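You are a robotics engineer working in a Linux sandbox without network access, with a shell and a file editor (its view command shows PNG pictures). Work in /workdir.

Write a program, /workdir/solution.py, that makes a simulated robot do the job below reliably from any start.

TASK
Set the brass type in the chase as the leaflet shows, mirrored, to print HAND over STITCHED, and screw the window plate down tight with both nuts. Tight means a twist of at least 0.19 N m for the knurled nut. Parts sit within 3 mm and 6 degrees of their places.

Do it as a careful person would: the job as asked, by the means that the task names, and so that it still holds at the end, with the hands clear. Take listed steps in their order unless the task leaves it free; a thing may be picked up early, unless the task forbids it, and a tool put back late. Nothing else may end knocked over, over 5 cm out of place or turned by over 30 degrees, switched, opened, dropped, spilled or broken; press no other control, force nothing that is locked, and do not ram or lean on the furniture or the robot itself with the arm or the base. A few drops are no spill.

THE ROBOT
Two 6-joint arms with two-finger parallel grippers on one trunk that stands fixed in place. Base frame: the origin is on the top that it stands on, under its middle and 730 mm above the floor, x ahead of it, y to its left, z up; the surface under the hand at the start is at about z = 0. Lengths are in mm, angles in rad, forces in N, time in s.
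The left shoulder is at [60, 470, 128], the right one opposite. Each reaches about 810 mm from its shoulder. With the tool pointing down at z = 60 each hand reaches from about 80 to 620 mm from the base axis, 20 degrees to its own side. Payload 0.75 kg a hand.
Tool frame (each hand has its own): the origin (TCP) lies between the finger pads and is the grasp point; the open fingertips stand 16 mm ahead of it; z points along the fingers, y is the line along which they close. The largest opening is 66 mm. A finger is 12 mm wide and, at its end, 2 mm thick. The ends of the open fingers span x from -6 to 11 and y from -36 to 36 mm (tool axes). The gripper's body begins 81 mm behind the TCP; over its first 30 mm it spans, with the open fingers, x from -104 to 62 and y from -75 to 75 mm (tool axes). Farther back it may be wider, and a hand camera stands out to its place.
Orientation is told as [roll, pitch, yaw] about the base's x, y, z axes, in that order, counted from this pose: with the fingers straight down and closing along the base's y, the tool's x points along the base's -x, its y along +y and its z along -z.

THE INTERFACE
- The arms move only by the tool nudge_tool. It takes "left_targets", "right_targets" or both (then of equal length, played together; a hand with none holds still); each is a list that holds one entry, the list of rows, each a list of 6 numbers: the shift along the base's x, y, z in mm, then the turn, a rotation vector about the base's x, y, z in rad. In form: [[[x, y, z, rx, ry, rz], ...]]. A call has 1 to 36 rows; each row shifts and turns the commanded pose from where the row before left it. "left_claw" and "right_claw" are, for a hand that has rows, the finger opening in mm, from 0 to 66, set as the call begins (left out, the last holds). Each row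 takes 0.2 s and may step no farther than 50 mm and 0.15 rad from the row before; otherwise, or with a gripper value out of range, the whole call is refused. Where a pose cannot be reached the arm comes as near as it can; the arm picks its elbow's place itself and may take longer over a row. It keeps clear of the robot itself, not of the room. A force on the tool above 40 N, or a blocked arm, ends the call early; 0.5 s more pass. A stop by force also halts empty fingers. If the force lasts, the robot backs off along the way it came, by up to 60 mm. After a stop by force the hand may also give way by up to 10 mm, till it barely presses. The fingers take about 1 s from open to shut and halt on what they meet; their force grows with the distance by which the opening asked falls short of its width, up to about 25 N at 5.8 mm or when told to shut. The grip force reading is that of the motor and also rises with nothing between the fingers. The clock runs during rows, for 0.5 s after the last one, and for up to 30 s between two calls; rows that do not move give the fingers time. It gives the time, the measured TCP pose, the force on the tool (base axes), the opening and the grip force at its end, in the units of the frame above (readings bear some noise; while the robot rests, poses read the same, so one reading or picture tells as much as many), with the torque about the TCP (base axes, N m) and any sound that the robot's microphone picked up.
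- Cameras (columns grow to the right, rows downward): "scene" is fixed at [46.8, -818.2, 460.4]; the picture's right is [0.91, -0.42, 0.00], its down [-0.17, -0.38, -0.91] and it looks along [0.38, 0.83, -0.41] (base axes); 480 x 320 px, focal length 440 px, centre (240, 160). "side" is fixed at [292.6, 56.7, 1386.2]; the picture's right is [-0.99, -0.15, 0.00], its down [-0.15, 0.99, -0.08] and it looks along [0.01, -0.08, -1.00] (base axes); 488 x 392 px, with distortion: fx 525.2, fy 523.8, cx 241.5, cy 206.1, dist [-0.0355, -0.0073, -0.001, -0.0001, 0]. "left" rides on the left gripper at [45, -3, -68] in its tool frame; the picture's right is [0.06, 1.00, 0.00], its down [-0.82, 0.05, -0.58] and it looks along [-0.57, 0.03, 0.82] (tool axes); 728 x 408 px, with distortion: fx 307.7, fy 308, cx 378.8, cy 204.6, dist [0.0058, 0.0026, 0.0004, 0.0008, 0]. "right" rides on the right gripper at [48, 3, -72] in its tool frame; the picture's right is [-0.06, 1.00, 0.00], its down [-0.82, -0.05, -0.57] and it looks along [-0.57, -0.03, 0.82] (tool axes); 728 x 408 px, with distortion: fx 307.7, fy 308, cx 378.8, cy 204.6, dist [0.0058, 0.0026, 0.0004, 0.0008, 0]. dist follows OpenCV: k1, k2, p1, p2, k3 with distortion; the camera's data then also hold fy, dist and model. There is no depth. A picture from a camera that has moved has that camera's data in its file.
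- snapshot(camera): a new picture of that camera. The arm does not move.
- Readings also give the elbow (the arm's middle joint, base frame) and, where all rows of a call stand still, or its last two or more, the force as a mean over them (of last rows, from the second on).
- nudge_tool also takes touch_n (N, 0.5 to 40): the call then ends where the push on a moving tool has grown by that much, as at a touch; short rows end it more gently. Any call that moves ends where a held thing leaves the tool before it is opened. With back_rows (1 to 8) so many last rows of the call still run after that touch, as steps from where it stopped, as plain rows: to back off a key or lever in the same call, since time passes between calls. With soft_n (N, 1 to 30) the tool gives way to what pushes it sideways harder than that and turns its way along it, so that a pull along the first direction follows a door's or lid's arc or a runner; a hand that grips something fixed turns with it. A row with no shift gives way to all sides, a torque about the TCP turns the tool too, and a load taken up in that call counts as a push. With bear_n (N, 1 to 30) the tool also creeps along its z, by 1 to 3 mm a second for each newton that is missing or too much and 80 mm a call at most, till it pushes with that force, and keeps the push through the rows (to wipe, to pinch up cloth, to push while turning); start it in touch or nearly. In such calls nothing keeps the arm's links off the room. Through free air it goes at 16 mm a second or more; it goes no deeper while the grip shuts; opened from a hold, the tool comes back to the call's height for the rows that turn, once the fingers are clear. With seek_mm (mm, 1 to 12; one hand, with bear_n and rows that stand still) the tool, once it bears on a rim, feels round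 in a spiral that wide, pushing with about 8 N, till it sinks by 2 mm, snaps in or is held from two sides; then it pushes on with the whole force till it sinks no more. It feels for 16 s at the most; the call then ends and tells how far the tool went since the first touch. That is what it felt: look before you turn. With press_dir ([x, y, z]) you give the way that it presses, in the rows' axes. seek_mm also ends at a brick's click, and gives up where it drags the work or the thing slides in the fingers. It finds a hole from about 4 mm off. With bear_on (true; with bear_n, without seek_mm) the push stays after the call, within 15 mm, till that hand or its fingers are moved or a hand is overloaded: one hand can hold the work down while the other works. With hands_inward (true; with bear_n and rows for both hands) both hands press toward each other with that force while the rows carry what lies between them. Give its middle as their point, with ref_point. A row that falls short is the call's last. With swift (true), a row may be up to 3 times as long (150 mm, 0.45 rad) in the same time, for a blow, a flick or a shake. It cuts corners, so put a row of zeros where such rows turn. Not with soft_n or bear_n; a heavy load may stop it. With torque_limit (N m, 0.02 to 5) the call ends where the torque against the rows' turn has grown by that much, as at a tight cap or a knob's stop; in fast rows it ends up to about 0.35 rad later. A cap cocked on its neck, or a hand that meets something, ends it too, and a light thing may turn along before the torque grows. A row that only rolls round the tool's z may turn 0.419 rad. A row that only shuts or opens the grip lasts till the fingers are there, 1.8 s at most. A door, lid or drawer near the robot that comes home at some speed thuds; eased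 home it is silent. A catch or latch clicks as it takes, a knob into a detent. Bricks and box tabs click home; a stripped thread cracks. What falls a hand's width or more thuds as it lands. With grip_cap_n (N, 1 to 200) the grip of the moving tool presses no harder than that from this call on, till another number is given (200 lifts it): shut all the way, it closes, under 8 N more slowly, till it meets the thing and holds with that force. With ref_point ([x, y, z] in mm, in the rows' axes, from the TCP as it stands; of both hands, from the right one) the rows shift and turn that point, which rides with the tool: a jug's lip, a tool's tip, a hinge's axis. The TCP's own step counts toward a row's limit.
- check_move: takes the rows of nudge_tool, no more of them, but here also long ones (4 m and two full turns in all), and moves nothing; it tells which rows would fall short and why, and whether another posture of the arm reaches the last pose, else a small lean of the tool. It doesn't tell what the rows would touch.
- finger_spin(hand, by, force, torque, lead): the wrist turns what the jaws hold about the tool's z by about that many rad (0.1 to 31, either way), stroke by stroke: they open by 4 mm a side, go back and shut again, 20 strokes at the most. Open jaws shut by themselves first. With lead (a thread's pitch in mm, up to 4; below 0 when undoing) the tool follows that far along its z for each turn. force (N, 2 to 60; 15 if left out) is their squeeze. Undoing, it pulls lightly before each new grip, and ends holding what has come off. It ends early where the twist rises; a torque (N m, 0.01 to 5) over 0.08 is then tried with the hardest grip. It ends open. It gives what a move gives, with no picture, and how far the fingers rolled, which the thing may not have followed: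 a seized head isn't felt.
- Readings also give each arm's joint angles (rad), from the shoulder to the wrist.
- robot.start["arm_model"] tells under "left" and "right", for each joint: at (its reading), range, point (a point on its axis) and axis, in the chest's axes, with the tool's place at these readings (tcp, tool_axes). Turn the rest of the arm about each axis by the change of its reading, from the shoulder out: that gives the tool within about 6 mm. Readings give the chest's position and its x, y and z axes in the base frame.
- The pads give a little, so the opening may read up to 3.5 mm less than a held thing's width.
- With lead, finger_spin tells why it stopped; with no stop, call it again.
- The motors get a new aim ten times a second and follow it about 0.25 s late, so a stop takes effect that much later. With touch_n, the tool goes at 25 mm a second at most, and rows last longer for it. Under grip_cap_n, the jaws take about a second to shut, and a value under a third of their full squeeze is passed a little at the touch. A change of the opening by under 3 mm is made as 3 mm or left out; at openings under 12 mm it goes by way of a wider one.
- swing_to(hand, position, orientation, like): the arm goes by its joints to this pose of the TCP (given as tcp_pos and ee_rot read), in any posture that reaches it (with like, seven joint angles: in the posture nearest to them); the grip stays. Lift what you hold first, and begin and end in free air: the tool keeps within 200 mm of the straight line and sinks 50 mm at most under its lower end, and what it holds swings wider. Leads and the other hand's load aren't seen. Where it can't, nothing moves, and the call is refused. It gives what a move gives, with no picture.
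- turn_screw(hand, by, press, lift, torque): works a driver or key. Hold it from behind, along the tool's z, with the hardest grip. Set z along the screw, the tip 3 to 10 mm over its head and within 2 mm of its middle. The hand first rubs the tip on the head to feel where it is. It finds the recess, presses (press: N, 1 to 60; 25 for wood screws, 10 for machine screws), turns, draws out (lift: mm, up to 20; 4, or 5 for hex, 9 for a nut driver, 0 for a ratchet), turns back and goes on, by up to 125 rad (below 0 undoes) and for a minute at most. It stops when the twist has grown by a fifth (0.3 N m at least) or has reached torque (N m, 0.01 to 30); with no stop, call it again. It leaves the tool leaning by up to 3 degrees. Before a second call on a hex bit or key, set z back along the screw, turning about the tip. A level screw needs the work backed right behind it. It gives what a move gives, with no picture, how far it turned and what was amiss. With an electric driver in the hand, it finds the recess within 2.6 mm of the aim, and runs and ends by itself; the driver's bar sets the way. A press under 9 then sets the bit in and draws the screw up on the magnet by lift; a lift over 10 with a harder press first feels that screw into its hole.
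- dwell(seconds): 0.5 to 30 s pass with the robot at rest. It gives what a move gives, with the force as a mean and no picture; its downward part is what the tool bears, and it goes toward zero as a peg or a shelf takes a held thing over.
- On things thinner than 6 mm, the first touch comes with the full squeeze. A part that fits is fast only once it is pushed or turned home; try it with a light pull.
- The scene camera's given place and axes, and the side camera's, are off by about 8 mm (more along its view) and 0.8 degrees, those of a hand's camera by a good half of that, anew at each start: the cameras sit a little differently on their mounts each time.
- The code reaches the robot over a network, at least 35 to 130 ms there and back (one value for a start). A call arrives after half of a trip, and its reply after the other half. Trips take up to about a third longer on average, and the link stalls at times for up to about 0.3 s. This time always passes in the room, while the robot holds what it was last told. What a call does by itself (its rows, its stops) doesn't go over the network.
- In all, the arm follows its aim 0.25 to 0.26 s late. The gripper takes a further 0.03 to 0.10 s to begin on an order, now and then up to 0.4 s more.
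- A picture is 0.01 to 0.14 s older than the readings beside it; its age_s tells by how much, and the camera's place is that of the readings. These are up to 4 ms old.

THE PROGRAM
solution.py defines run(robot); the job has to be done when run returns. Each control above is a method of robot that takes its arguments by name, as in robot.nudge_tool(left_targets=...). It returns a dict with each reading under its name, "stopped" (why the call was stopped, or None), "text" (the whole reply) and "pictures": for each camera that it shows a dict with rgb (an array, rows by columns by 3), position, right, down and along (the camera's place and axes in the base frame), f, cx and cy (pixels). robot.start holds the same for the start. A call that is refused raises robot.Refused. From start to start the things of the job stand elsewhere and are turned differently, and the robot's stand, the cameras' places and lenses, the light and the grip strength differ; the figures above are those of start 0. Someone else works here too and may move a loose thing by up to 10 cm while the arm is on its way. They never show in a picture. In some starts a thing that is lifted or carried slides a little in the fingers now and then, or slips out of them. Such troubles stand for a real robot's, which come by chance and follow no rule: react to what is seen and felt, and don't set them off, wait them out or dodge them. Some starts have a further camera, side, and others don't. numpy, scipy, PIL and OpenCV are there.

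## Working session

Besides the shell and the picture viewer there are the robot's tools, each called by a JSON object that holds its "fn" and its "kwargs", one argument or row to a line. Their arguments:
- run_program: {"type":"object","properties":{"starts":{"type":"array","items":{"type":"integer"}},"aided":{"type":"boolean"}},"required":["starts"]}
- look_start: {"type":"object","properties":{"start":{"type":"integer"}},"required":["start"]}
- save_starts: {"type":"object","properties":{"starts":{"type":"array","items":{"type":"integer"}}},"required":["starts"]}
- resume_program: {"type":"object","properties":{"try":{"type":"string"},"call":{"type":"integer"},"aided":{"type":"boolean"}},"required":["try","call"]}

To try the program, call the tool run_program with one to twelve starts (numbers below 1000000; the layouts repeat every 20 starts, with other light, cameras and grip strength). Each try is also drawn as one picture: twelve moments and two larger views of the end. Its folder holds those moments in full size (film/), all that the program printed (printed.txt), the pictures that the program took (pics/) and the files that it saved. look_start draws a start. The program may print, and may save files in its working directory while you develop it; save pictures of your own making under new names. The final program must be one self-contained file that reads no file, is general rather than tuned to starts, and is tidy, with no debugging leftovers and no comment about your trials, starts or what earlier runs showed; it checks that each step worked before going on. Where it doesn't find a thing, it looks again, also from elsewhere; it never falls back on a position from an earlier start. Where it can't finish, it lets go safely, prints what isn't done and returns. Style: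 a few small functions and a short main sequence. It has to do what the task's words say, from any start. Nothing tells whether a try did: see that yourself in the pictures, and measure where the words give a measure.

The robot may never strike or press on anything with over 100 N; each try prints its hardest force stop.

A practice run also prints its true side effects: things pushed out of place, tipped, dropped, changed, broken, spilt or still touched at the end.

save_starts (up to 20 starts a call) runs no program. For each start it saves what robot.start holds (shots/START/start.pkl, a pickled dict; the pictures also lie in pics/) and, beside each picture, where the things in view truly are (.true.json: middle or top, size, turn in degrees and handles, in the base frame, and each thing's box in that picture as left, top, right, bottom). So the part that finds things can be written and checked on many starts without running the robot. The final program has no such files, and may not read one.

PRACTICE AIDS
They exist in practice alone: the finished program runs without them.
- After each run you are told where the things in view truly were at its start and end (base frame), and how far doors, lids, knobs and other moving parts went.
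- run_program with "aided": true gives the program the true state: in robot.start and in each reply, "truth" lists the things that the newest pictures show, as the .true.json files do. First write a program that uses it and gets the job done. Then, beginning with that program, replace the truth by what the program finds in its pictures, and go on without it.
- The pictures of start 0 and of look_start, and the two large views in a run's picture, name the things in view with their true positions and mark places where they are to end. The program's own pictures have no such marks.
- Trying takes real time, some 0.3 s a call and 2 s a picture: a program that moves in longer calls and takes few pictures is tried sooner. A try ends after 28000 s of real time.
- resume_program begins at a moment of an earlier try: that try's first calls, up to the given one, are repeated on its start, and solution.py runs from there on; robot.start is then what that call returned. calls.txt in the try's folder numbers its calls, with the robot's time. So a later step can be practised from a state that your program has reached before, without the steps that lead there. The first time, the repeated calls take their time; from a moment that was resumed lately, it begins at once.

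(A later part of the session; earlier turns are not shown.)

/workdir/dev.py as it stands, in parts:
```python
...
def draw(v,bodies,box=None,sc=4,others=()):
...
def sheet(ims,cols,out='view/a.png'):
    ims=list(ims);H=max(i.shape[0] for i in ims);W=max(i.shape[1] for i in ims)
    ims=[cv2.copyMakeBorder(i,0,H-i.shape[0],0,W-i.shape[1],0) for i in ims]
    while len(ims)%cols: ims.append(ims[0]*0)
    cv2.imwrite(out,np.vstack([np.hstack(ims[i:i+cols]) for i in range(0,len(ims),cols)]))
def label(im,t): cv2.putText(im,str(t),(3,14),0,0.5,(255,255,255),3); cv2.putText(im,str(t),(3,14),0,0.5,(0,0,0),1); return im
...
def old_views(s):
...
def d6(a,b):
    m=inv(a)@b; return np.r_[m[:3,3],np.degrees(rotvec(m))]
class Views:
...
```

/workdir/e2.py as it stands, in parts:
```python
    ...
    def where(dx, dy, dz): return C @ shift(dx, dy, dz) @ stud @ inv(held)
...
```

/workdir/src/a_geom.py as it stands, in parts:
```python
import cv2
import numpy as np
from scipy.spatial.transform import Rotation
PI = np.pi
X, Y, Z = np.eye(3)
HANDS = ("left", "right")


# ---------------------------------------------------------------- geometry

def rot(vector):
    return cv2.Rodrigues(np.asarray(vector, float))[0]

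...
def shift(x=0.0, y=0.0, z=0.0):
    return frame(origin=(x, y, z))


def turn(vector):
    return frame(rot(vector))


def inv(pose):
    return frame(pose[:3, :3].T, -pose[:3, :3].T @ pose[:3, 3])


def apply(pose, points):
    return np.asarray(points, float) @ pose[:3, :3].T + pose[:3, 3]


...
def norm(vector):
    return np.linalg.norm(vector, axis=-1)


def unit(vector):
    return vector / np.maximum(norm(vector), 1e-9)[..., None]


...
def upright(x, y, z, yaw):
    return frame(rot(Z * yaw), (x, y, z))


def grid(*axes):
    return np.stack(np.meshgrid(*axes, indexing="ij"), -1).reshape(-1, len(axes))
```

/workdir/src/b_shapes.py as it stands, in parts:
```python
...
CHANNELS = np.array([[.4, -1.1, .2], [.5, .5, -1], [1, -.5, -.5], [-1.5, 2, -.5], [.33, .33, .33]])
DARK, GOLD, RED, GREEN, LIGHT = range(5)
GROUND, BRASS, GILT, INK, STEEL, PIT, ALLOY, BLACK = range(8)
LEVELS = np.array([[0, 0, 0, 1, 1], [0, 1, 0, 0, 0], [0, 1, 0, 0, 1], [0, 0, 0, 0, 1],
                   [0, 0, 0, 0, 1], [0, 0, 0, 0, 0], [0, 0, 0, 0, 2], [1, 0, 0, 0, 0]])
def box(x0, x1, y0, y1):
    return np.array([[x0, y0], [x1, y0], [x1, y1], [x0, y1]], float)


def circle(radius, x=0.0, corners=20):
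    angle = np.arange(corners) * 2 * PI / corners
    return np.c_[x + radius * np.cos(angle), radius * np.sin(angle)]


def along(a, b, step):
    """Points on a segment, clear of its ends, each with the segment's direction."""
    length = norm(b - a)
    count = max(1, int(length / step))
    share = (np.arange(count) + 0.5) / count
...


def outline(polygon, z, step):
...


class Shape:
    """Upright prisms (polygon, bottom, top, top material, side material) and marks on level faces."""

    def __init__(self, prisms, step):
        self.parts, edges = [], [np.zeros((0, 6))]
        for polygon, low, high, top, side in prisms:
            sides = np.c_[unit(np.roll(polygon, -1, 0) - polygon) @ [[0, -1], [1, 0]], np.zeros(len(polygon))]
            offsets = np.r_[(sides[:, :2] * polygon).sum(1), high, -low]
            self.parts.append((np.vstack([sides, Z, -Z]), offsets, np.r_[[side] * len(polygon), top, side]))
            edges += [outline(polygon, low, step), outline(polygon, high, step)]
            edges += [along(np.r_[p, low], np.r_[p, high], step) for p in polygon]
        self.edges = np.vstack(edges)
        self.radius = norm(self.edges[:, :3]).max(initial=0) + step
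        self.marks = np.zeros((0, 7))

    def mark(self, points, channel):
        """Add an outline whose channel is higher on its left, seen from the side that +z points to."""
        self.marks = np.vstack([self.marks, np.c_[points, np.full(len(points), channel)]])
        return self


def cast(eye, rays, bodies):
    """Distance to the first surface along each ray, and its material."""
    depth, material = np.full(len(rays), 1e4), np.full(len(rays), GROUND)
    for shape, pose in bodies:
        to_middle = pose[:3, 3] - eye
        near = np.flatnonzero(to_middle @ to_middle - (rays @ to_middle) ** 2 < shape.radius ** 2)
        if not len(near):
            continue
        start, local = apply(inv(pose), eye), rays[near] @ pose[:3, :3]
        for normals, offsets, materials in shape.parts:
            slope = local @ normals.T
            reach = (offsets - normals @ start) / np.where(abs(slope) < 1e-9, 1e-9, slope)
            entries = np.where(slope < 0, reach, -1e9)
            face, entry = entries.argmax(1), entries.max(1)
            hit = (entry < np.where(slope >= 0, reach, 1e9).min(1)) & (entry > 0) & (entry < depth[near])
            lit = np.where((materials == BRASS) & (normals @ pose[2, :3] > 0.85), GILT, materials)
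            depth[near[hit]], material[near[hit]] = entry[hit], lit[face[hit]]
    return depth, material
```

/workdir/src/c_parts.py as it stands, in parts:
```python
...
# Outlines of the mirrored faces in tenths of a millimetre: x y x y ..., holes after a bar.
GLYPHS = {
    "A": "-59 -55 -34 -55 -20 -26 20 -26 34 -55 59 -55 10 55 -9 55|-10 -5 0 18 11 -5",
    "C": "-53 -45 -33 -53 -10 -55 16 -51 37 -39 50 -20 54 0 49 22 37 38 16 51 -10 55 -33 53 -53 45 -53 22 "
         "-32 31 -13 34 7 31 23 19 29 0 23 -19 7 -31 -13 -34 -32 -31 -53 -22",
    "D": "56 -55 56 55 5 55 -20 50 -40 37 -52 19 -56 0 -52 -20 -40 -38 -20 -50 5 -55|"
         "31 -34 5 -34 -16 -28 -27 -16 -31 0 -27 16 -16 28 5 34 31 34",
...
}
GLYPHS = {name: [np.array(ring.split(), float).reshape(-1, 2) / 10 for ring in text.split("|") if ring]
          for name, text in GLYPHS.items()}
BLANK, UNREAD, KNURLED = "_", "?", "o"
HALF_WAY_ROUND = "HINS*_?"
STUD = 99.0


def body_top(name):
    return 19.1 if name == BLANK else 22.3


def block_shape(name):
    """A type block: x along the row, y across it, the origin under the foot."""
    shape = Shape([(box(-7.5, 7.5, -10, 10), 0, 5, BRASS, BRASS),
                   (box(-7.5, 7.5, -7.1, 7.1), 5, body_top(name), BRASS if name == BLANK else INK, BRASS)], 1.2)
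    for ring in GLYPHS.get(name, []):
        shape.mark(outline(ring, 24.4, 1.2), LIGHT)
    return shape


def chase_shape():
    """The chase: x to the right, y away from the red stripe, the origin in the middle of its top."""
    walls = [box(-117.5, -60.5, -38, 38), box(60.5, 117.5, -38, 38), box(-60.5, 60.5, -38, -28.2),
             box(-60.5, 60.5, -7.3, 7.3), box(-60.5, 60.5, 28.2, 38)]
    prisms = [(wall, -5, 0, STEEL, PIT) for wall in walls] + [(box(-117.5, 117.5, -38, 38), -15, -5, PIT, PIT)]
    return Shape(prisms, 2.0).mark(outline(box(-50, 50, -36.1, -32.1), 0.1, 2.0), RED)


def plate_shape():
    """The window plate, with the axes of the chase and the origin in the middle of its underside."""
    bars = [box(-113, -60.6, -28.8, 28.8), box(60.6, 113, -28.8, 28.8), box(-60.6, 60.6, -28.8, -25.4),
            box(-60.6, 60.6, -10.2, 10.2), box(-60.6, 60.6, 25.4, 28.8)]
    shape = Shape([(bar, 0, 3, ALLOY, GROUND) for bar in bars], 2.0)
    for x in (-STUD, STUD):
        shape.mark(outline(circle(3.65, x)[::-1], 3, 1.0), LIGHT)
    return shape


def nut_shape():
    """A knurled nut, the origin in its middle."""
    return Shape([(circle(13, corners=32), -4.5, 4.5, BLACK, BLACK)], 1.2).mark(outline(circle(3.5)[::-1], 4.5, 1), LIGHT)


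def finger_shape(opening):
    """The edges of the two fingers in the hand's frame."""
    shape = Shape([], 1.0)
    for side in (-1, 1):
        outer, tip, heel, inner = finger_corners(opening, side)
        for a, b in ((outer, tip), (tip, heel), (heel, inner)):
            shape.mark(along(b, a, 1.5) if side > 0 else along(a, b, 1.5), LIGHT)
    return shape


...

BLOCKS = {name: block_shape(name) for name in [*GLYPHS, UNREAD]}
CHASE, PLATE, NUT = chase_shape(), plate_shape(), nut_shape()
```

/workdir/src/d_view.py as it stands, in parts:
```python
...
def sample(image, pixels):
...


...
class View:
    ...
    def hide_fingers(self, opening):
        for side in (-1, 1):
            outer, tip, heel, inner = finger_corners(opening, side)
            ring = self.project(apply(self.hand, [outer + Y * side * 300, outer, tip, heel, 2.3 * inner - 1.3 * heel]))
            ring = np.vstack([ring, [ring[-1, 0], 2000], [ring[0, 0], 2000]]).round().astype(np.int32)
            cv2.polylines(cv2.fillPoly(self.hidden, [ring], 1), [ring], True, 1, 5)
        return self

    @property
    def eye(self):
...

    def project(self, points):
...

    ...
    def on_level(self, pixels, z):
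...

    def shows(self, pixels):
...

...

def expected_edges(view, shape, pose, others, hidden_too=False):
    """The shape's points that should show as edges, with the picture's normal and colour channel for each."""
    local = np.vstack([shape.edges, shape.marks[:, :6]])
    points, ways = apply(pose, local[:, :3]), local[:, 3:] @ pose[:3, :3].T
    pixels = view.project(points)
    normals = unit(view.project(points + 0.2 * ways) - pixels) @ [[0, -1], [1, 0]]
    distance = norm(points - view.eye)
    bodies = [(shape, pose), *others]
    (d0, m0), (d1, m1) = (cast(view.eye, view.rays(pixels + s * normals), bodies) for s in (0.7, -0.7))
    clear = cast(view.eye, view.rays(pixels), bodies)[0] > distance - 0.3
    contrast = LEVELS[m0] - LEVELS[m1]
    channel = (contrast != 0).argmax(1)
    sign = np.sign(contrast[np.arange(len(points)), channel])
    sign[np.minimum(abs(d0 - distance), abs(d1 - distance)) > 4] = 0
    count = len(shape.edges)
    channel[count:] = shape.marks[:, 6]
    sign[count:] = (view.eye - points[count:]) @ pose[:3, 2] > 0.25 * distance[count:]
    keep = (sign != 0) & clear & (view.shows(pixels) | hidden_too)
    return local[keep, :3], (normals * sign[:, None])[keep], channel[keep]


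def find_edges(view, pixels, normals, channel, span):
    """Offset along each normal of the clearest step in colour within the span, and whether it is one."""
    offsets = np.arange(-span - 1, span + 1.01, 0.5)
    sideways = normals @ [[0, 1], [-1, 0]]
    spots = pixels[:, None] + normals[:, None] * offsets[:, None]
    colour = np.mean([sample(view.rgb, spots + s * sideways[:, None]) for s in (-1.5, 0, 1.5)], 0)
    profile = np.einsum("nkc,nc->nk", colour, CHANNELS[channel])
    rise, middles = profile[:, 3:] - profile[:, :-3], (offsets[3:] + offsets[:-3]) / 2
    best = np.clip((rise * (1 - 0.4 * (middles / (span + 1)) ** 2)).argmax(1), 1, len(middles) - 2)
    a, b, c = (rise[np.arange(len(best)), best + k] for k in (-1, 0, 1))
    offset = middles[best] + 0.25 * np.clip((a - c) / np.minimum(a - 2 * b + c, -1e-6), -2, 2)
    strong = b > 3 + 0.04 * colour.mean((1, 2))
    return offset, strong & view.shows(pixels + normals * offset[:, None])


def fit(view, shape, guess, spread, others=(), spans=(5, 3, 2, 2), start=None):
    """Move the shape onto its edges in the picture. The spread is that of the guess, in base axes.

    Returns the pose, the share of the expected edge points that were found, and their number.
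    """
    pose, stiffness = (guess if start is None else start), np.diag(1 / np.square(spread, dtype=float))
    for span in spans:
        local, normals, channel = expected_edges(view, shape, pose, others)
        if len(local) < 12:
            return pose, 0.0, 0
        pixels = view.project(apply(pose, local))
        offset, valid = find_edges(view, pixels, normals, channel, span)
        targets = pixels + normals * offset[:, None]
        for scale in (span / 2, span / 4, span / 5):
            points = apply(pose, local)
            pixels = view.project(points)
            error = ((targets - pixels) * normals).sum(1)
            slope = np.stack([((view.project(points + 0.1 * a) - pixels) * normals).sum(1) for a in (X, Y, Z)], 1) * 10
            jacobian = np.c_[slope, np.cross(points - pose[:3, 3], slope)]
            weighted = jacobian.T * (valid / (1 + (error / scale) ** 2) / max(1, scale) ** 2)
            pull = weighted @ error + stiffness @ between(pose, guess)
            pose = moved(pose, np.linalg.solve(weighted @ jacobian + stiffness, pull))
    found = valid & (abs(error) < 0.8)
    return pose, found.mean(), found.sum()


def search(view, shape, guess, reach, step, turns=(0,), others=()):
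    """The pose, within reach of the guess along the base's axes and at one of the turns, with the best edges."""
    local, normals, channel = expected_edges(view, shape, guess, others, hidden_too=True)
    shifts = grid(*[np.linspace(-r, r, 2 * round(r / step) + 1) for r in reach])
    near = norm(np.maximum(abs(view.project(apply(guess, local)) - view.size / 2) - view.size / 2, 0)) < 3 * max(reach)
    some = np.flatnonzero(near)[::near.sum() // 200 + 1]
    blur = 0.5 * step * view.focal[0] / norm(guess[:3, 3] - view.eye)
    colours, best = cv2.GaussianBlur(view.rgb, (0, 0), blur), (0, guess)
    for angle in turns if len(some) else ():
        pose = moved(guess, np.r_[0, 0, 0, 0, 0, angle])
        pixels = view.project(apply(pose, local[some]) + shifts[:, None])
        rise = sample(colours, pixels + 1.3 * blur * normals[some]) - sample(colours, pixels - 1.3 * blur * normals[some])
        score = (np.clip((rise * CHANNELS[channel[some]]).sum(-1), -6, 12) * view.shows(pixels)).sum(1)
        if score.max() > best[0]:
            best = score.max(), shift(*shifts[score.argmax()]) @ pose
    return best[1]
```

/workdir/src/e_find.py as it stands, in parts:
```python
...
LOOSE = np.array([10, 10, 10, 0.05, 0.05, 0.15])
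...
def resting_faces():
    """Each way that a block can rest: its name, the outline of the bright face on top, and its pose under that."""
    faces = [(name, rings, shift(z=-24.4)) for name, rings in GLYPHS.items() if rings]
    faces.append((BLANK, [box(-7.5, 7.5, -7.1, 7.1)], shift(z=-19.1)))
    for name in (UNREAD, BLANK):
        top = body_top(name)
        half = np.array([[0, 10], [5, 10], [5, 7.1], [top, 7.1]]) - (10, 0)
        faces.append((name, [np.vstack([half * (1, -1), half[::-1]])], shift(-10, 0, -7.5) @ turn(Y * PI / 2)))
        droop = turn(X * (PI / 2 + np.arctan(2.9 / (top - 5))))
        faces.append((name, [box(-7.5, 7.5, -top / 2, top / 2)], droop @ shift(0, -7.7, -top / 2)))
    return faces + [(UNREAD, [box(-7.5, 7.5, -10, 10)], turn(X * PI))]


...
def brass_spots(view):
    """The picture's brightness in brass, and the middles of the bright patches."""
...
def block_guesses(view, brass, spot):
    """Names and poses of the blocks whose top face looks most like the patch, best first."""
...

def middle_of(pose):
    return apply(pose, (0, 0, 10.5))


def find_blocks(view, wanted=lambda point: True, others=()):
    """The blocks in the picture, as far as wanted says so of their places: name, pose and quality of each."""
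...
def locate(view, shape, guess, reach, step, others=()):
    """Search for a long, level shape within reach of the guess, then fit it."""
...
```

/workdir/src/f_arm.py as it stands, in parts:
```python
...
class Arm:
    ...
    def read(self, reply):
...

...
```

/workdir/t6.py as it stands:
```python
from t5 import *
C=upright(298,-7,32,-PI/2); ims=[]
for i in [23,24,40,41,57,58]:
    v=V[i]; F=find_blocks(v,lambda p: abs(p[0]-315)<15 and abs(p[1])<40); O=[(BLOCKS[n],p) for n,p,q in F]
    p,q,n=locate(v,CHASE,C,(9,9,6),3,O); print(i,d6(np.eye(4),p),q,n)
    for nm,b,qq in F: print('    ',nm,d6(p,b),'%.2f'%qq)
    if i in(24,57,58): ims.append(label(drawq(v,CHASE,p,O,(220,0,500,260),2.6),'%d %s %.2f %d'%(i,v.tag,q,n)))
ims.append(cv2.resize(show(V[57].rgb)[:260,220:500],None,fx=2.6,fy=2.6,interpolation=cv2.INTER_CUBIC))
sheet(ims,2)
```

```bash
cd /workdir && python3 - <<'EOF'
import re,numpy as np,textwrap
s=open('src/c_parts.py').read()
a=s.index('GLYPHS = {\n'); b=s.index('}\nGLYPHS = {name')
G=eval(s[a+9:b+1])
out='GLYPHS = {\n'
for k,t in G.items():
    t='|'.join(' '.join(str(int(round(int(v)/1.046))) for v in r.split()) for r in t.split('|'))
    if len(t)>104:
        i=t.index('|')+1 if '|' in t else t.rindex(' ',0,100)+1
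        out+='    "%s": "%s"\n         "%s",\n'%(k,t[:i],t[i:])
    else: out+='    "%s": "%s",\n'%(k,t)
s=s[:a]+out+s[b:]
s=s.replace('''STUD = 99.0
''','''STUD, FACE = 99.0, 23.3
FOOT, BODY = box(-7.2, 7.2, -9.6, 9.6), box(-7.2, 7.2, -6.8, 6.8)
''').replace('19.1 if name == BLANK else 22.3','18.3 if name == BLANK else 21.3')
s=s.replace('''[(box(-7.5, 7.5, -10, 10), 0, 5, BRASS, BRASS),
                   (box(-7.5, 7.5, -7.1, 7.1), 5, body_top''','''[(FOOT, 0, 4.8, BRASS, BRASS), (BODY, 4.8, body_top''').replace('outline(ring, 24.4, 1.2)','outline(ring, FACE, 1.2)')
open('src/c_parts.py','w').write(s)
s=open('src/e_find.py').read()
s=s.replace('shift(z=-24.4)','shift(z=-FACE)').replace('[box(-7.5, 7.5, -7.1, 7.1)], shift(z=-19.1)','[BODY], shift(z=-body_top(BLANK))')
s=s.replace('[[0, 10], [5, 10], [5, 7.1], [top, 7.1]]','[[0, 9.6], [4.8, 9.6], [4.8, 6.8], [top, 6.8]]').replace('shift(-10, 0, -7.5)','shift(-10, 0, -7.2)')
s=s.replace('np.arctan(2.9 / (top - 5))','np.arctan(2.8 / (top - 4.8))').replace('box(-7.5, 7.5, -top / 2, top / 2)], droop @ shift(0, -7.7','box(-7.2, 7.2, -top / 2, top / 2)], droop @ shift(0, -7.4').replace('[box(-7.5, 7.5, -10, 10)], turn(X * PI)','[FOOT], turn(X * PI)').replace('(0, 0, 10.5)','(0, 0, 10)')
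open('src/e_find.py','w').write(s)
EOF
python3 t7.py | head -8; python3 t6.py
cat > t8.py <<'EOF'
from t5 import *
from collections import defaultdict
def resid(v,sh,p,O,acc,tag):
    l,n,ch=expected_edges(v,sh,p,O); P=apply(p,l); px=v.project(P); off,ok=find_edges(v,px,n,ch,2)
    sl=np.stack([((v.project(P+.1*p[:3,k])-px)*n).sum(1)*10 for k in (0,1)],1); k=abs(sl).argmax(1)
    for q,kk,o,s,g in zip(l,k,off,sl,ok):
        if g: acc[('xy'[kk],round(q[kk],1),round(q[2],1))][tag].append((o/s[kk],o))
acc=defaultdict(lambda:defaultdict(list))
C=upright(298,-7,32,-PI/2)
for run,idx in (('007',[7,14,15,24,31,32,41,48,49,58]),('008',range(7))):
    V=Views(run)
    for i in idx:
        v=V[i]; O=[(BLOCKS[n],p) for n,p,q in find_blocks(v,lambda p: abs(p[0]-315)<40 and abs(p[1])<60)]
        p,q,n=locate(v,CHASE,C,(15,15,9),3,O)
        if q>.55: resid(v,CHASE,p,O,acc,run)
for s in (5,10,13,16):
    st,V,M=old_views(s); ch=[t for t in st['truth'] if 'chase' in t['name']][0]; C=upright(*ch['centre'][:2],30,np.radians(ch['yaw']))
    for v in V:
        if norm(v.eye[:2]-C[:2,3])<220:
            p,q,n=locate(v,CHASE,C,(36,36,12),3)
            if q>.7 and n>200: resid(v,CHASE,p,[],acc,s)
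for k in sorted(acc):
    if sum(map(len,acc[k].values()))>60: print(k,'  '.join('%s: %+.2fmm %+.2fpx(%d)'%(t,*np.median(a,0),len(a)) for t,a in acc[k].items()))
EOF
python3 t8.py
```

```text
5 64 [ 99.54 100.1  100.64] 242.0473862249787
10 96 [ 99.64 100.11 100.7 ] 267.2551327259232
13 56 [100.1  100.45 100.95] 267.45111918565055
16 56 [ 99.99 100.35 101.44] 187.2033083921001
0 190 72 [ 99.99 100.37 100.94]
190 230 21 [ 99.23 100.42 100.75]
230 270 83 [ 99.54 100.   100.55]
270 400 96 [ 99.88 100.34 101.49]
23 [297.13  -7.39  32.23   0.02   0.35 -89.52] 0.6498194945848376 180
     C [13.91 18.27 -4.86  1.09 -1.41  0.97] 0.76
24 [297.56  -6.99  33.43   0.7    0.14 -89.34] 0.6310160427807486 236
     C [14.04 18.   -4.15  0.05 -1.65 -0.37] 0.82
40 [297.66  -7.1   32.31  -0.09   0.19 -89.59] 0.6776315789473685 206
     D [-1.18 17.87 -5.65  0.95 -0.92  0.7 ] 0.74
41 [298.    -7.05  33.     0.61   0.06 -89.46] 0.6410891089108911 259
     D [-1.08 17.43 -5.22 -0.59 -1.85 -0.53] 0.80
     C [13.59 18.06 -2.66  0.08 -3.03  0.32] 0.74
57 [298.2   -7.52  32.19  -0.     0.16 -89.74] 0.656441717791411 214
     H [ -16.69   18.17   -5.63    2.12    1.87 -179.51] 0.74
58 [299.16  -6.7   34.04   0.99   0.06 -89.72] 0.7167381974248928 334
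     D [-0.48 17.58 -2.58 -0.2  -7.41 -0.29] 0.74
     H [-16.66  17.11  -5.96  -2.17   2.21 179.47] 0.74
('x', np.float64(-117.5), np.float64(0.0)) 007: -0.14mm +0.21px(38)  008: +0.08mm -0.12px(142)  5: +0.01mm -0.02px(73)  10: -0.07mm +0.10px(64)  13: +0.04mm +0.03px(127)  16: -0.01mm +0.01px(36)
('x', np.float64(-60.5), np.float64(0.0)) 007: -0.04mm +0.13px(60)  008: -0.37mm +0.61px(110)  5: -0.23mm +0.35px(60)  10: -0.03mm +0.03px(61)  13: -0.32mm +0.37px(78)  16: -0.05mm +0.08px(30)
('x', np.float64(60.5), np.float64(0.0)) 007: +0.03mm +0.04px(107)  008: +0.12mm +0.18px(110)  5: +0.20mm +0.31px(26)  10: +1.14mm +1.59px(31)  13: +0.14mm +0.15px(76)  16: +0.18mm +0.27px(20)
('x', np.float64(117.5), np.float64(0.0)) 007: +0.01mm +0.01px(269)  008: -0.04mm -0.04px(164)  5: +0.03mm +0.05px(56)  10: -0.02mm +0.08px(94)  13: +0.02mm +0.05px(98)  16: -0.06mm -0.07px(42)
('y', np.float64(-38.0), np.float64(-15.0)) 007: +1.29mm -2.25px(61)  5: -0.34mm +0.38px(10)  10: +0.02mm -0.02px(12)  13: -0.10mm +0.14px(156)  16: -0.39mm +0.53px(88)
('y', np.float64(-38.0), np.float64(0.0)) 007: +0.96mm -2.25px(403)  008: +0.15mm -0.19px(479)  5: +0.07mm +0.11px(267)  10: +0.08mm +0.04px(376)  13: +0.07mm +0.11px(424)  16: +0.04mm +0.06px(156)
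('y', np.float64(-36.1), np.float64(0.1)) 007: -0.11mm -0.23px(324)  008: -0.08mm -0.15px(280)  5: -0.09mm -0.15px(130)  10: -0.14mm -0.24px(186)  13: -0.13mm -0.20px(200)  16: -0.05mm -0.07px(67)
('y', np.float64(-32.1), np.float64(0.1)) 007: +0.10mm -0.21px(324)  008: +0.16mm -0.32px(308)  5: +0.22mm -0.37px(131)  10: +0.21mm -0.34px(187)  13: +0.24mm -0.37px(200)  16: +0.37mm -0.51px(65)
('y', np.float64(-28.2), np.float64(-5.0)) 008: -0.71mm +1.25px(42)  10: -0.66mm +1.06px(57)
('y', np.float64(-28.2), np.float64(0.0)) 007: -0.08mm +0.19px(341)  008: -0.24mm +0.48px(363)  5: -0.21mm +0.37px(153)  10: -0.25mm +0.40px(220)  13: -0.18mm +0.26px(217)  16: -0.05mm +0.08px(74)
('y', np.float64(-7.3), np.float64(0.0)) 007: +0.28mm +0.66px(307)  008: +0.09mm +0.18px(394)  5: -0.02mm -0.04px(164)  10: -0.02mm -0.03px(225)  13: -0.26mm -0.35px(240)  16: -0.52mm -0.56px(64)
('y', np.float64(7.3), np.float64(0.0)) 007: -0.36mm +0.74px(430)  008: -0.37mm +0.63px(400)  5: -0.31mm +0.47px(155)  10: -0.20mm +0.27px(163)  13: +0.04mm -0.04px(255)  16: +0.04mm -0.05px(59)
('y', np.float64(28.2), np.float64(-5.0)) 007: +0.24mm +0.50px(210)
('y', np.float64(28.2), np.float64(0.0)) 007: +0.17mm +0.31px(385)  008: +0.27mm +0.42px(380)  5: +0.13mm +0.15px(153)  10: +0.20mm +0.21px(167)  13: +0.31mm +0.34px(240)  16: +0.00mm +0.00px(59)
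('y', np.float64(38.0), np.float64(0.0)) 007: -0.20mm -0.33px(493)  008: -0.12mm -0.12px(636)  5: -0.02mm -0.02px(193)  10: -0.08mm -0.08px(271)  13: -0.07mm -0.08px(446)  16: +0.06mm +0.06px(106)
```

```bash
cd /workdir && cp -r src src_old && python3 - <<'EOF'
s=open('src/a_geom.py').read()
s=s.replace("import cv2\n","from collections import namedtuple\n\nimport cv2\n",1)
s=s.replace('''HANDS = ("left", "right")
''','''HANDS = ("left", "right")
Thing = namedtuple("Thing", "name pose quality view", defaults=(0, None))


class Trouble(Exception):
    """A step did not go as it should."""
''')
open('src/a_geom.py','w').write(s)

s=open('src/b_shapes.py').read()
a=s.index('class Shape:')
s=s[:a]+'''class Shape:
    """Upright prisms (polygon, bottom, top, top material, side material) and marks on level faces."""

    def __init__(self, prisms, step):
        self.parts, edges = [], [np.zeros((0, 6))]
        for polygon, low, high, top, side in prisms:
            sides = np.c_[unit(np.roll(polygon, -1, 0) - polygon) @ [[0, -1], [1, 0]], np.zeros(len(polygon))]
            offsets = np.r_[(sides[:, :2] * polygon).sum(1), high, -low]
            middle = np.r_[polygon.mean(0), (low + high) / 2]
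            radius = np.hypot(norm(polygon - middle[:2]).max(), (high - low) / 2)
            self.parts.append((middle, radius, np.vstack([sides, Z, -Z]), offsets, np.r_[[side] * len(sides), top, side]))
            edges += [outline(polygon, low, step), outline(polygon, high, step)]
            edges += [along(np.r_[p, low], np.r_[p, high], step) for p in polygon]
        self.edges, self.marks = np.vstack(edges), np.zeros((0, 8))

    def mark(self, points, channel, facing=1):
        """Add an outline on a face that looks up or down. Seen from outside, the channel is higher on its left."""
        self.marks = np.vstack([self.marks, np.c_[points, np.tile([channel, facing], (len(points), 1))]])
        return self

    def add(self, other, offset):
        self.parts += [(middle + offset, radius, normals, offsets + normals @ offset, materials)
                       for middle, radius, normals, offsets, materials in other.parts]
        self.edges = np.vstack([self.edges, other.edges[::2] + np.r_[offset, 0, 0, 0]])
        self.marks = np.vstack([self.marks, other.marks[::2] + np.r_[offset, 0, 0, 0, 0, 0]])


def cast(eye, rays, bodies):
    """Distance to the first surface along each ray, and its material."""
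    depth, material = np.full(len(rays), 1e4), np.full(len(rays), GROUND)
    for shape, pose in bodies:
        start, local = apply(inv(pose), eye), rays @ pose[:3, :3]
        for middle, radius, normals, offsets, materials in shape.parts:
            near = np.flatnonzero((local @ (middle - start)) ** 2 > norm(middle - start) ** 2 - radius ** 2)
            slope = local[near] @ normals.T
            reach = (offsets - normals @ start) / np.where(abs(slope) < 1e-9, 1e-9, slope)
            entries = np.where(slope < -1e-9, reach, -1e9)
            face, entry = entries.argmax(1), entries.max(1)
            hit = (entry < np.where(slope >= -1e-9, reach, 1e9).min(1)) & (entry > 0) & (entry < depth[near])
            lit = np.where((materials == BRASS) & (normals @ pose[2, :3] > 0.85), GILT, materials)
            depth[near[hit]], material[near[hit]] = entry[hit], lit[face[hit]]
    return depth, material
'''
open('src/b_shapes.py','w').write(s)

s=open('src/c_parts.py').read()
s=s.replace('''BLANK, UNREAD, KNURLED = "_", "?", "o"
HALF_WAY_ROUND = "HINS*_?"
''','''BLANK, UNREAD, NUT, PLATE = "_", "?", "nut", "plate"
HALF_WAY_ROUND = [*"HINS*", BLANK, UNREAD, PLATE]
TYPE = "_*HAND*_" + "STITCHED"  # the far row, then the near one, each from right to left
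''')
a=s.index('def chase_shape'); b=s.index('def plate_shape')
s=s[:a]+'''def slot(index):
    """Where a block of the type belongs in the chase."""
    return shift(52.5 - 15 * (index % 8), 17.75 if index < 8 else -17.75, -5)


def chase_shape(count):
    """The chase with so many blocks: x to the right, y away from the red stripe, the origin amid its top."""
    walls = [box(-117.5, -60.7, -38, 38), box(60.7, 117.5, -38, 38), box(-60.7, 60.7, -38, -28.4),
             box(-60.7, 60.7, -7.1, 7.1), box(-60.7, 60.7, 28.4, 38)]
    prisms = [(wall, -5, 0, STEEL, PIT) for wall in walls] + [(box(-117.5, 117.5, -38, 38), -15, -5, PIT, PIT)]
    shape = Shape(prisms, 2.0).mark(outline(box(-50, 50, -36.2, -31.9), 0.1, 2.0), RED)
    for index, name in enumerate(TYPE[:count]):
        shape.add(SHAPES[name], slot(index)[:3, 3])
    return shape


'''+s[b:]
a=s.index('    return Shape([(circle(13'); b=s.index('def finger_shape')
s=s[:a]+'''    shape = Shape([(circle(13, corners=32), -4.5, 4.5, BLACK, BLACK)], 1.2)
    return shape.mark(outline(circle(3.5)[::-1], 4.5, 1), LIGHT).mark(outline(circle(3.5), -4.5, 1), LIGHT, -1)


'''+s[b:]
a=s.index('BLOCKS = {name')
s=s[:a]+'''SHAPES = {**{name: block_shape(name) for name in [*GLYPHS, UNREAD]}, NUT: nut_shape(), PLATE: plate_shape()}
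CHASES = [chase_shape(count) for count in range(len(TYPE) + 1)]


def corners(thing):
    return apply(thing.pose, SHAPES[thing.name].edges[:, :3])


def middle_of(thing):
    return apply(thing.pose, Z * {NUT: 0, PLATE: 1.5}.get(thing.name, 10))


def stands(thing):
    return thing.pose[2, 2] > 0.92
'''
open('src/c_parts.py','w').write(s)

s=open('src/d_view.py').read()
s=s.replace('''            ring = np.vstack([ring, [ring[-1, 0], 2000], [ring[0, 0], 2000]]).round().astype(np.int32)
            cv2.polylines(cv2.fillPoly(self.hidden, [ring], 1), [ring], True, 1, 5)
        return self
''','''            self.hide(np.vstack([ring, [ring[-1, 0], 2000], [ring[0, 0], 2000]]))
        return self

    def hide(self, ring):
        ring = ring.round().astype(np.int32)
        cv2.polylines(cv2.fillPoly(self.hidden, [ring], 1), [ring], True, 1, 5)

    def silhouette(self, thing):
        return cv2.convexHull(self.project(corners(thing)).astype(np.float32))[:, 0]
''')
a=s.index('def expected_edges'); b=s.index('def find_edges')
s=s[:a]+'''def expected_edges(view, shape, pose, others, hidden_too=False):
    """The shape's points that should show as edges, with the picture's normal and colour channel for each."""
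    local = np.vstack([np.pad(shape.edges, ((0, 0), (0, 2))), shape.marks])
    if not hidden_too:
        local = local[view.shows(view.project(apply(pose, local[:, :3])))]
    points, ways, facing = apply(pose, local[:, :3]), local[:, 3:6] @ pose[:3, :3].T, local[:, 7]
    pixels, distance = view.project(points), norm(points - view.eye)
    normals = unit(view.project(points + 0.2 * ways) - pixels) @ [[0, -1], [1, 0]]
    rays = view.rays(np.vstack([pixels + 0.7 * normals, pixels - 0.7 * normals, pixels]))
    depth, material = (a.reshape(3, -1) for a in cast(view.eye, rays, [(shape, pose), *others]))
    contrast = LEVELS[material[0]] - LEVELS[material[1]]
    channel = (contrast != 0).argmax(1)
    sign = np.sign(contrast[np.arange(len(points)), channel]) * (abs(depth[:2] - distance).min(0) < 4)
    sign = np.where(facing, facing * ((view.eye - points) @ pose[:3, 2]) > 0.25 * distance, sign)
    keep = (sign != 0) & (depth[2] > distance - 0.3)
    return local[keep, :3], (normals * sign[:, None])[keep], np.where(facing, local[:, 6], channel)[keep].astype(int)


'''+s[b:]
s=s.replace('''def fit(view, shape, guess, spread, others=(), spans=(5, 3, 2, 2), start=None):
    """Move the shape onto its edges in the picture. The spread is that of the guess, in base axes.
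''','''def fit(view, shape, guess, spread, others=(), spans=(5, 3, 2, 2), axes=np.eye(3)):
    """Move the shape onto its edges in the picture. The spread is that of the guess, along and about the axes.
''').replace('''    pose, stiffness = (guess if start is None else start), np.diag(1 / np.square(spread, dtype=float))
''','''    pose, stiffness = guess, np.kron(np.eye(2), axes) / spread @ (np.kron(np.eye(2), axes) / spread).T
''')
s=s.replace('''    near = norm(np.maximum(abs(view.project(apply(guess, local)) - view.size / 2) - view.size / 2, 0)) < 3 * max(reach)
    some = np.flatnonzero(near)[::near.sum() // 200 + 1]
''','''    near = view.shows(view.project(apply(guess, local) + grid(*[[-r, r] for r in reach])[:, None])).any(0)
    groups = [np.flatnonzero(near & (np.arctan2(*normals.T) % PI // (PI / 6) == k)) for k in range(6)]
    some = np.concatenate([group[::len(group) // 60 + 1] for group in groups])
''')
open('src/d_view.py','w').write(s)

s=open('src/e_find.py').read()
a=s.index('def middle_of')
s=s[:a]+'''def find_blocks(view, wanted):
    """The blocks in the picture, as far as wanted says so of their places."""
    brass, spots = brass_spots(view)
    found = []
    for spot in spots:
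        known = cast(view.eye, view.rays([spot]), [(SHAPES[thing.name], thing.pose) for thing in found])[1][0]
        if known == GROUND and wanted(view.on_level(spot, 30)):
            results = []
            for match, name, guess in block_guesses(view, brass, spot):
                pose, share, count = fit(view, SHAPES[name], guess, LOOSE)
                if share > 0.55 and count > 40:
                    results.append(Thing(name, pose, (share + match) / 2, view))
            found += sorted(results, key=lambda thing: -thing.quality)[:1]
    return found


def dark_spots(view):
    """Which pixels belong to small black things, and the middles of those patches."""
    scale = view.focal[0] / (view.eye[2] - 10)
    dark = cv2.GaussianBlur(view.rgb @ CHANNELS[DARK].astype(np.float32), (0, 0), 1)
    around = cv2.morphologyEx(dark, cv2.MORPH_OPEN, np.ones((int(45 * scale),) * 2, np.uint8))
    red, green, blue = cv2.split(cv2.GaussianBlur(view.rgb, (0, 0), 1))
    black = ((dark > 0.6 * around) & (around < -20) & (red < 1.3 * blue + 4) & (green < 1.2 * red + 4)).astype(np.float32)
    density = cv2.GaussianBlur(black * (view.hidden == 0), (0, 0), 7 * scale)
    peaks = (density > 0.3) & (density == cv2.dilate(density, np.ones((int(25 * scale),) * 2, np.uint8)))
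    return black, cv2.connectedComponentsWithStats(peaks.astype(np.uint8))[3][1:]


def find_nuts(view, wanted):
    """The nuts in the picture, flat, leaning or on edge: black within their outline and not beyond it."""
    black, spots = dark_spots(view)
    found = []
    for middle in filter(wanted, view.on_level(spots, 15)):
        results = []
        for yaw, tilt in [(0, 0), *grid(np.arange(6) * PI / 3, [0.8]), *grid(np.arange(6) * PI / 6, [PI / 2])]:
            guess = upright(*middle, yaw) @ turn(Y * tilt)
            pose, share, _ = fit(view, SHAPES[NUT], guess, [15, 15, 15, .2, .2, .2], spans=(6, 3, 2))
            nut = Thing(NUT, pose @ turn(X * PI * (pose[2, 2] < 0)))
            ring = view.silhouette(nut)
            inside, outside = (ring.mean(0) + scale * (ring - ring.mean(0)) for scale in (0.8, 1.25))
            quality = (share + sample(black, inside).mean() + 1 - sample(black, outside).mean()) / 3
            if quality > 0.85 and share > 0.65 and view.shows(outside).mean() > 0.9 and -40 < pose[2, 3] < 70:
                results.append(nut._replace(quality=quality + 0.03 * stands(nut), view=view))
        found += sorted(results, key=lambda thing: -thing.quality)[:1]
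    return found


def find_flat(views, shape):
    """The chase or the plate, by its outline against the mat: its pose and how well it fits."""
    spots = grid(np.arange(-140, 141, 2), np.arange(-140, 141, 2), [-5000])
    solid = np.float32(cast(Z * 5000, unit(spots), [(shape, np.eye(4))])[1] != GROUND).reshape(141, 141)
    rim = cv2.dilate(solid, np.ones((11, 11), np.uint8)) - solid
    pattern = rim / rim.sum() - solid / solid.sum()
    turned = {angle: cv2.warpAffine(pattern, cv2.getRotationMatrix2D((70, 70), np.degrees(angle), 1), (141, 141))
              for angle in np.arange(45) * PI / 45}
    table, guesses = grid(np.arange(-40, 700, 2), np.arange(-500, 500, 2), [30]).reshape(370, 500, 3), []
    for view in views:
        mat = view.mat(table).astype(np.float32)
        for angle, pattern in turned.items():
            _, score, _, (column, row) = cv2.minMaxLoc(cv2.matchTemplate(mat, pattern, cv2.TM_CCORR))
            guesses.append((score, view, upright(*table[row + 70, column + 70], angle)))
    guesses.sort(key=lambda guess: -guess[0])
    results = [locate(view, shape, guess @ turn(Z * half), 12) for _, view, guess in guesses[:4] for half in (0, PI)]
    return max(results, key=lambda result: result[1] * result[2])[:2]


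def locate(view, shape, guess, reach, others=()):
    """Fit a long, level shape that lies within reach of the guess."""
    if reach > 2:
        step = min(3, reach / 4)
        guess = search(view, shape, guess, (reach, reach, min(reach, 12)), step, np.r_[-1, 0, 1] * step / 70, others)
    return fit(view, shape, guess, [reach] * 3 + [.01 + reach / 500] * 3, others, (6, 4, 3, 2, 2)[-3 - 2 * (reach > 2):])
'''
open('src/e_find.py','w').write(s)
EOF
sed -i 's/BLOCKS\[/SHAPES[/g' t5.py t6.py t7.py t8.py t2.py
cat > t4.py <<'EOF'
from dev import *
ims=[]
for s in (5,10,13,16):
    st,V,M=old_views(s); V=[v for v in V if v.tag=='survey']; ch=[t for t in st['truth'] if 'chase' in t['name']][0]
    for sh in (CHASES[0],SHAPES[PLATE]):
        t=time.time(); p,q=find_flat(V,sh); print(s,d6(np.eye(4),p),'%.2f'%q,'%.1fs'%(time.time()-t),ch['centre'],ch['yaw'])
    t=time.time()
    for i,v in enumerate(V):
        F=find_nuts(v,lambda p:p[0]<500)
        for n,p,q,_ in F: ims.append(label(draw(v,[(SHAPES[NUT],p)],sc=2),'%d/%d %.2f %.1f'%(s,i,q,p[2,2]))); print('   nut',i,p[:3,3],q)
    print(time.time()-t)
for run,idx in (('007',range(7)),('008',range(7,11))):
  V=Views(run)
  for i in idx:
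    v=V[i]
    for n,p,q,_ in find_nuts(v,lambda p:p[0]<500): ims.append(label(draw(v,[(SHAPES[NUT],p)],sc=2),'%s/%d %.2f %.1f'%(run,i,q,p[2,2]))); print('   nut',i,p[:3,3],q)
sheet(ims,8)
EOF
python3 t4.py
```

```text
5 [243.71  36.3   30.24  -2.7   -1.47 -85.62] 0.99 1.0s [250.0, 46.0, 29.0] -90.0
5 [143.69  37.65  31.58  -0.84   2.53  94.69] 0.98 1.0s [250.0, 46.0, 29.0] -90.0
4.040277481079102
10 [252.35  53.97  30.77   0.46   0.51 -84.81] 0.84 1.0s [250.0, 46.0, 29.0] -90.0
10 [156.43  54.57  30.85   1.99  -0.71  95.42] 0.87 1.0s [250.0, 46.0, 29.0] -90.0
   nut 3 [495.34  99.75   9.93] 0.8592747121441121
   nut 7 [177.64 -79.69  18.43] 1.0098850574712643
4.8232421875
13 [256.06  89.8   30.36   1.7    6.67 -88.7 ] 0.87 1.1s [254.0, 57.0, 29.0] -91.0
13 [163.05  96.17  24.91   6.27  -3.23  91.2 ] 0.88 1.0s [254.0, 57.0, 29.0] -91.0
   nut 0 [ 99.98 353.52  11.26] 0.963567691697189
   nut 8 [460.53  66.32  37.83] 0.9064820433510284
5.134976863861084
16 [ 438.59   32.9    39.69    5.3     0.62 -107.44] 0.75 1.1s [425.0, 28.0, 29.0] -106.0
16 [270.44  61.17  28.8    5.97  -0.38 -91.14] 0.89 1.0s [425.0, 28.0, 29.0] -106.0
   nut 0 [263.51 391.18  25.  ] 1.0270501474926252
   nut 1 [255.07 103.95  39.09] 0.8915536256180596
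3.1672074794769287
   nut 0 [113.6  217.8    2.34] 0.9437931034482758
   nut 1 [113.18 219.61  -4.62] 0.9926436781609197
   nut 3 [111.96 223.08  -2.54] 1.0179879879879878
   nut 4 [114.94 222.12   0.74] 0.9894202898550725
   nut 7 [115.35 218.47   1.6 ] 0.9685964912280702
   nut 8 [116.4  218.56   3.51] 0.9579155800700769
```

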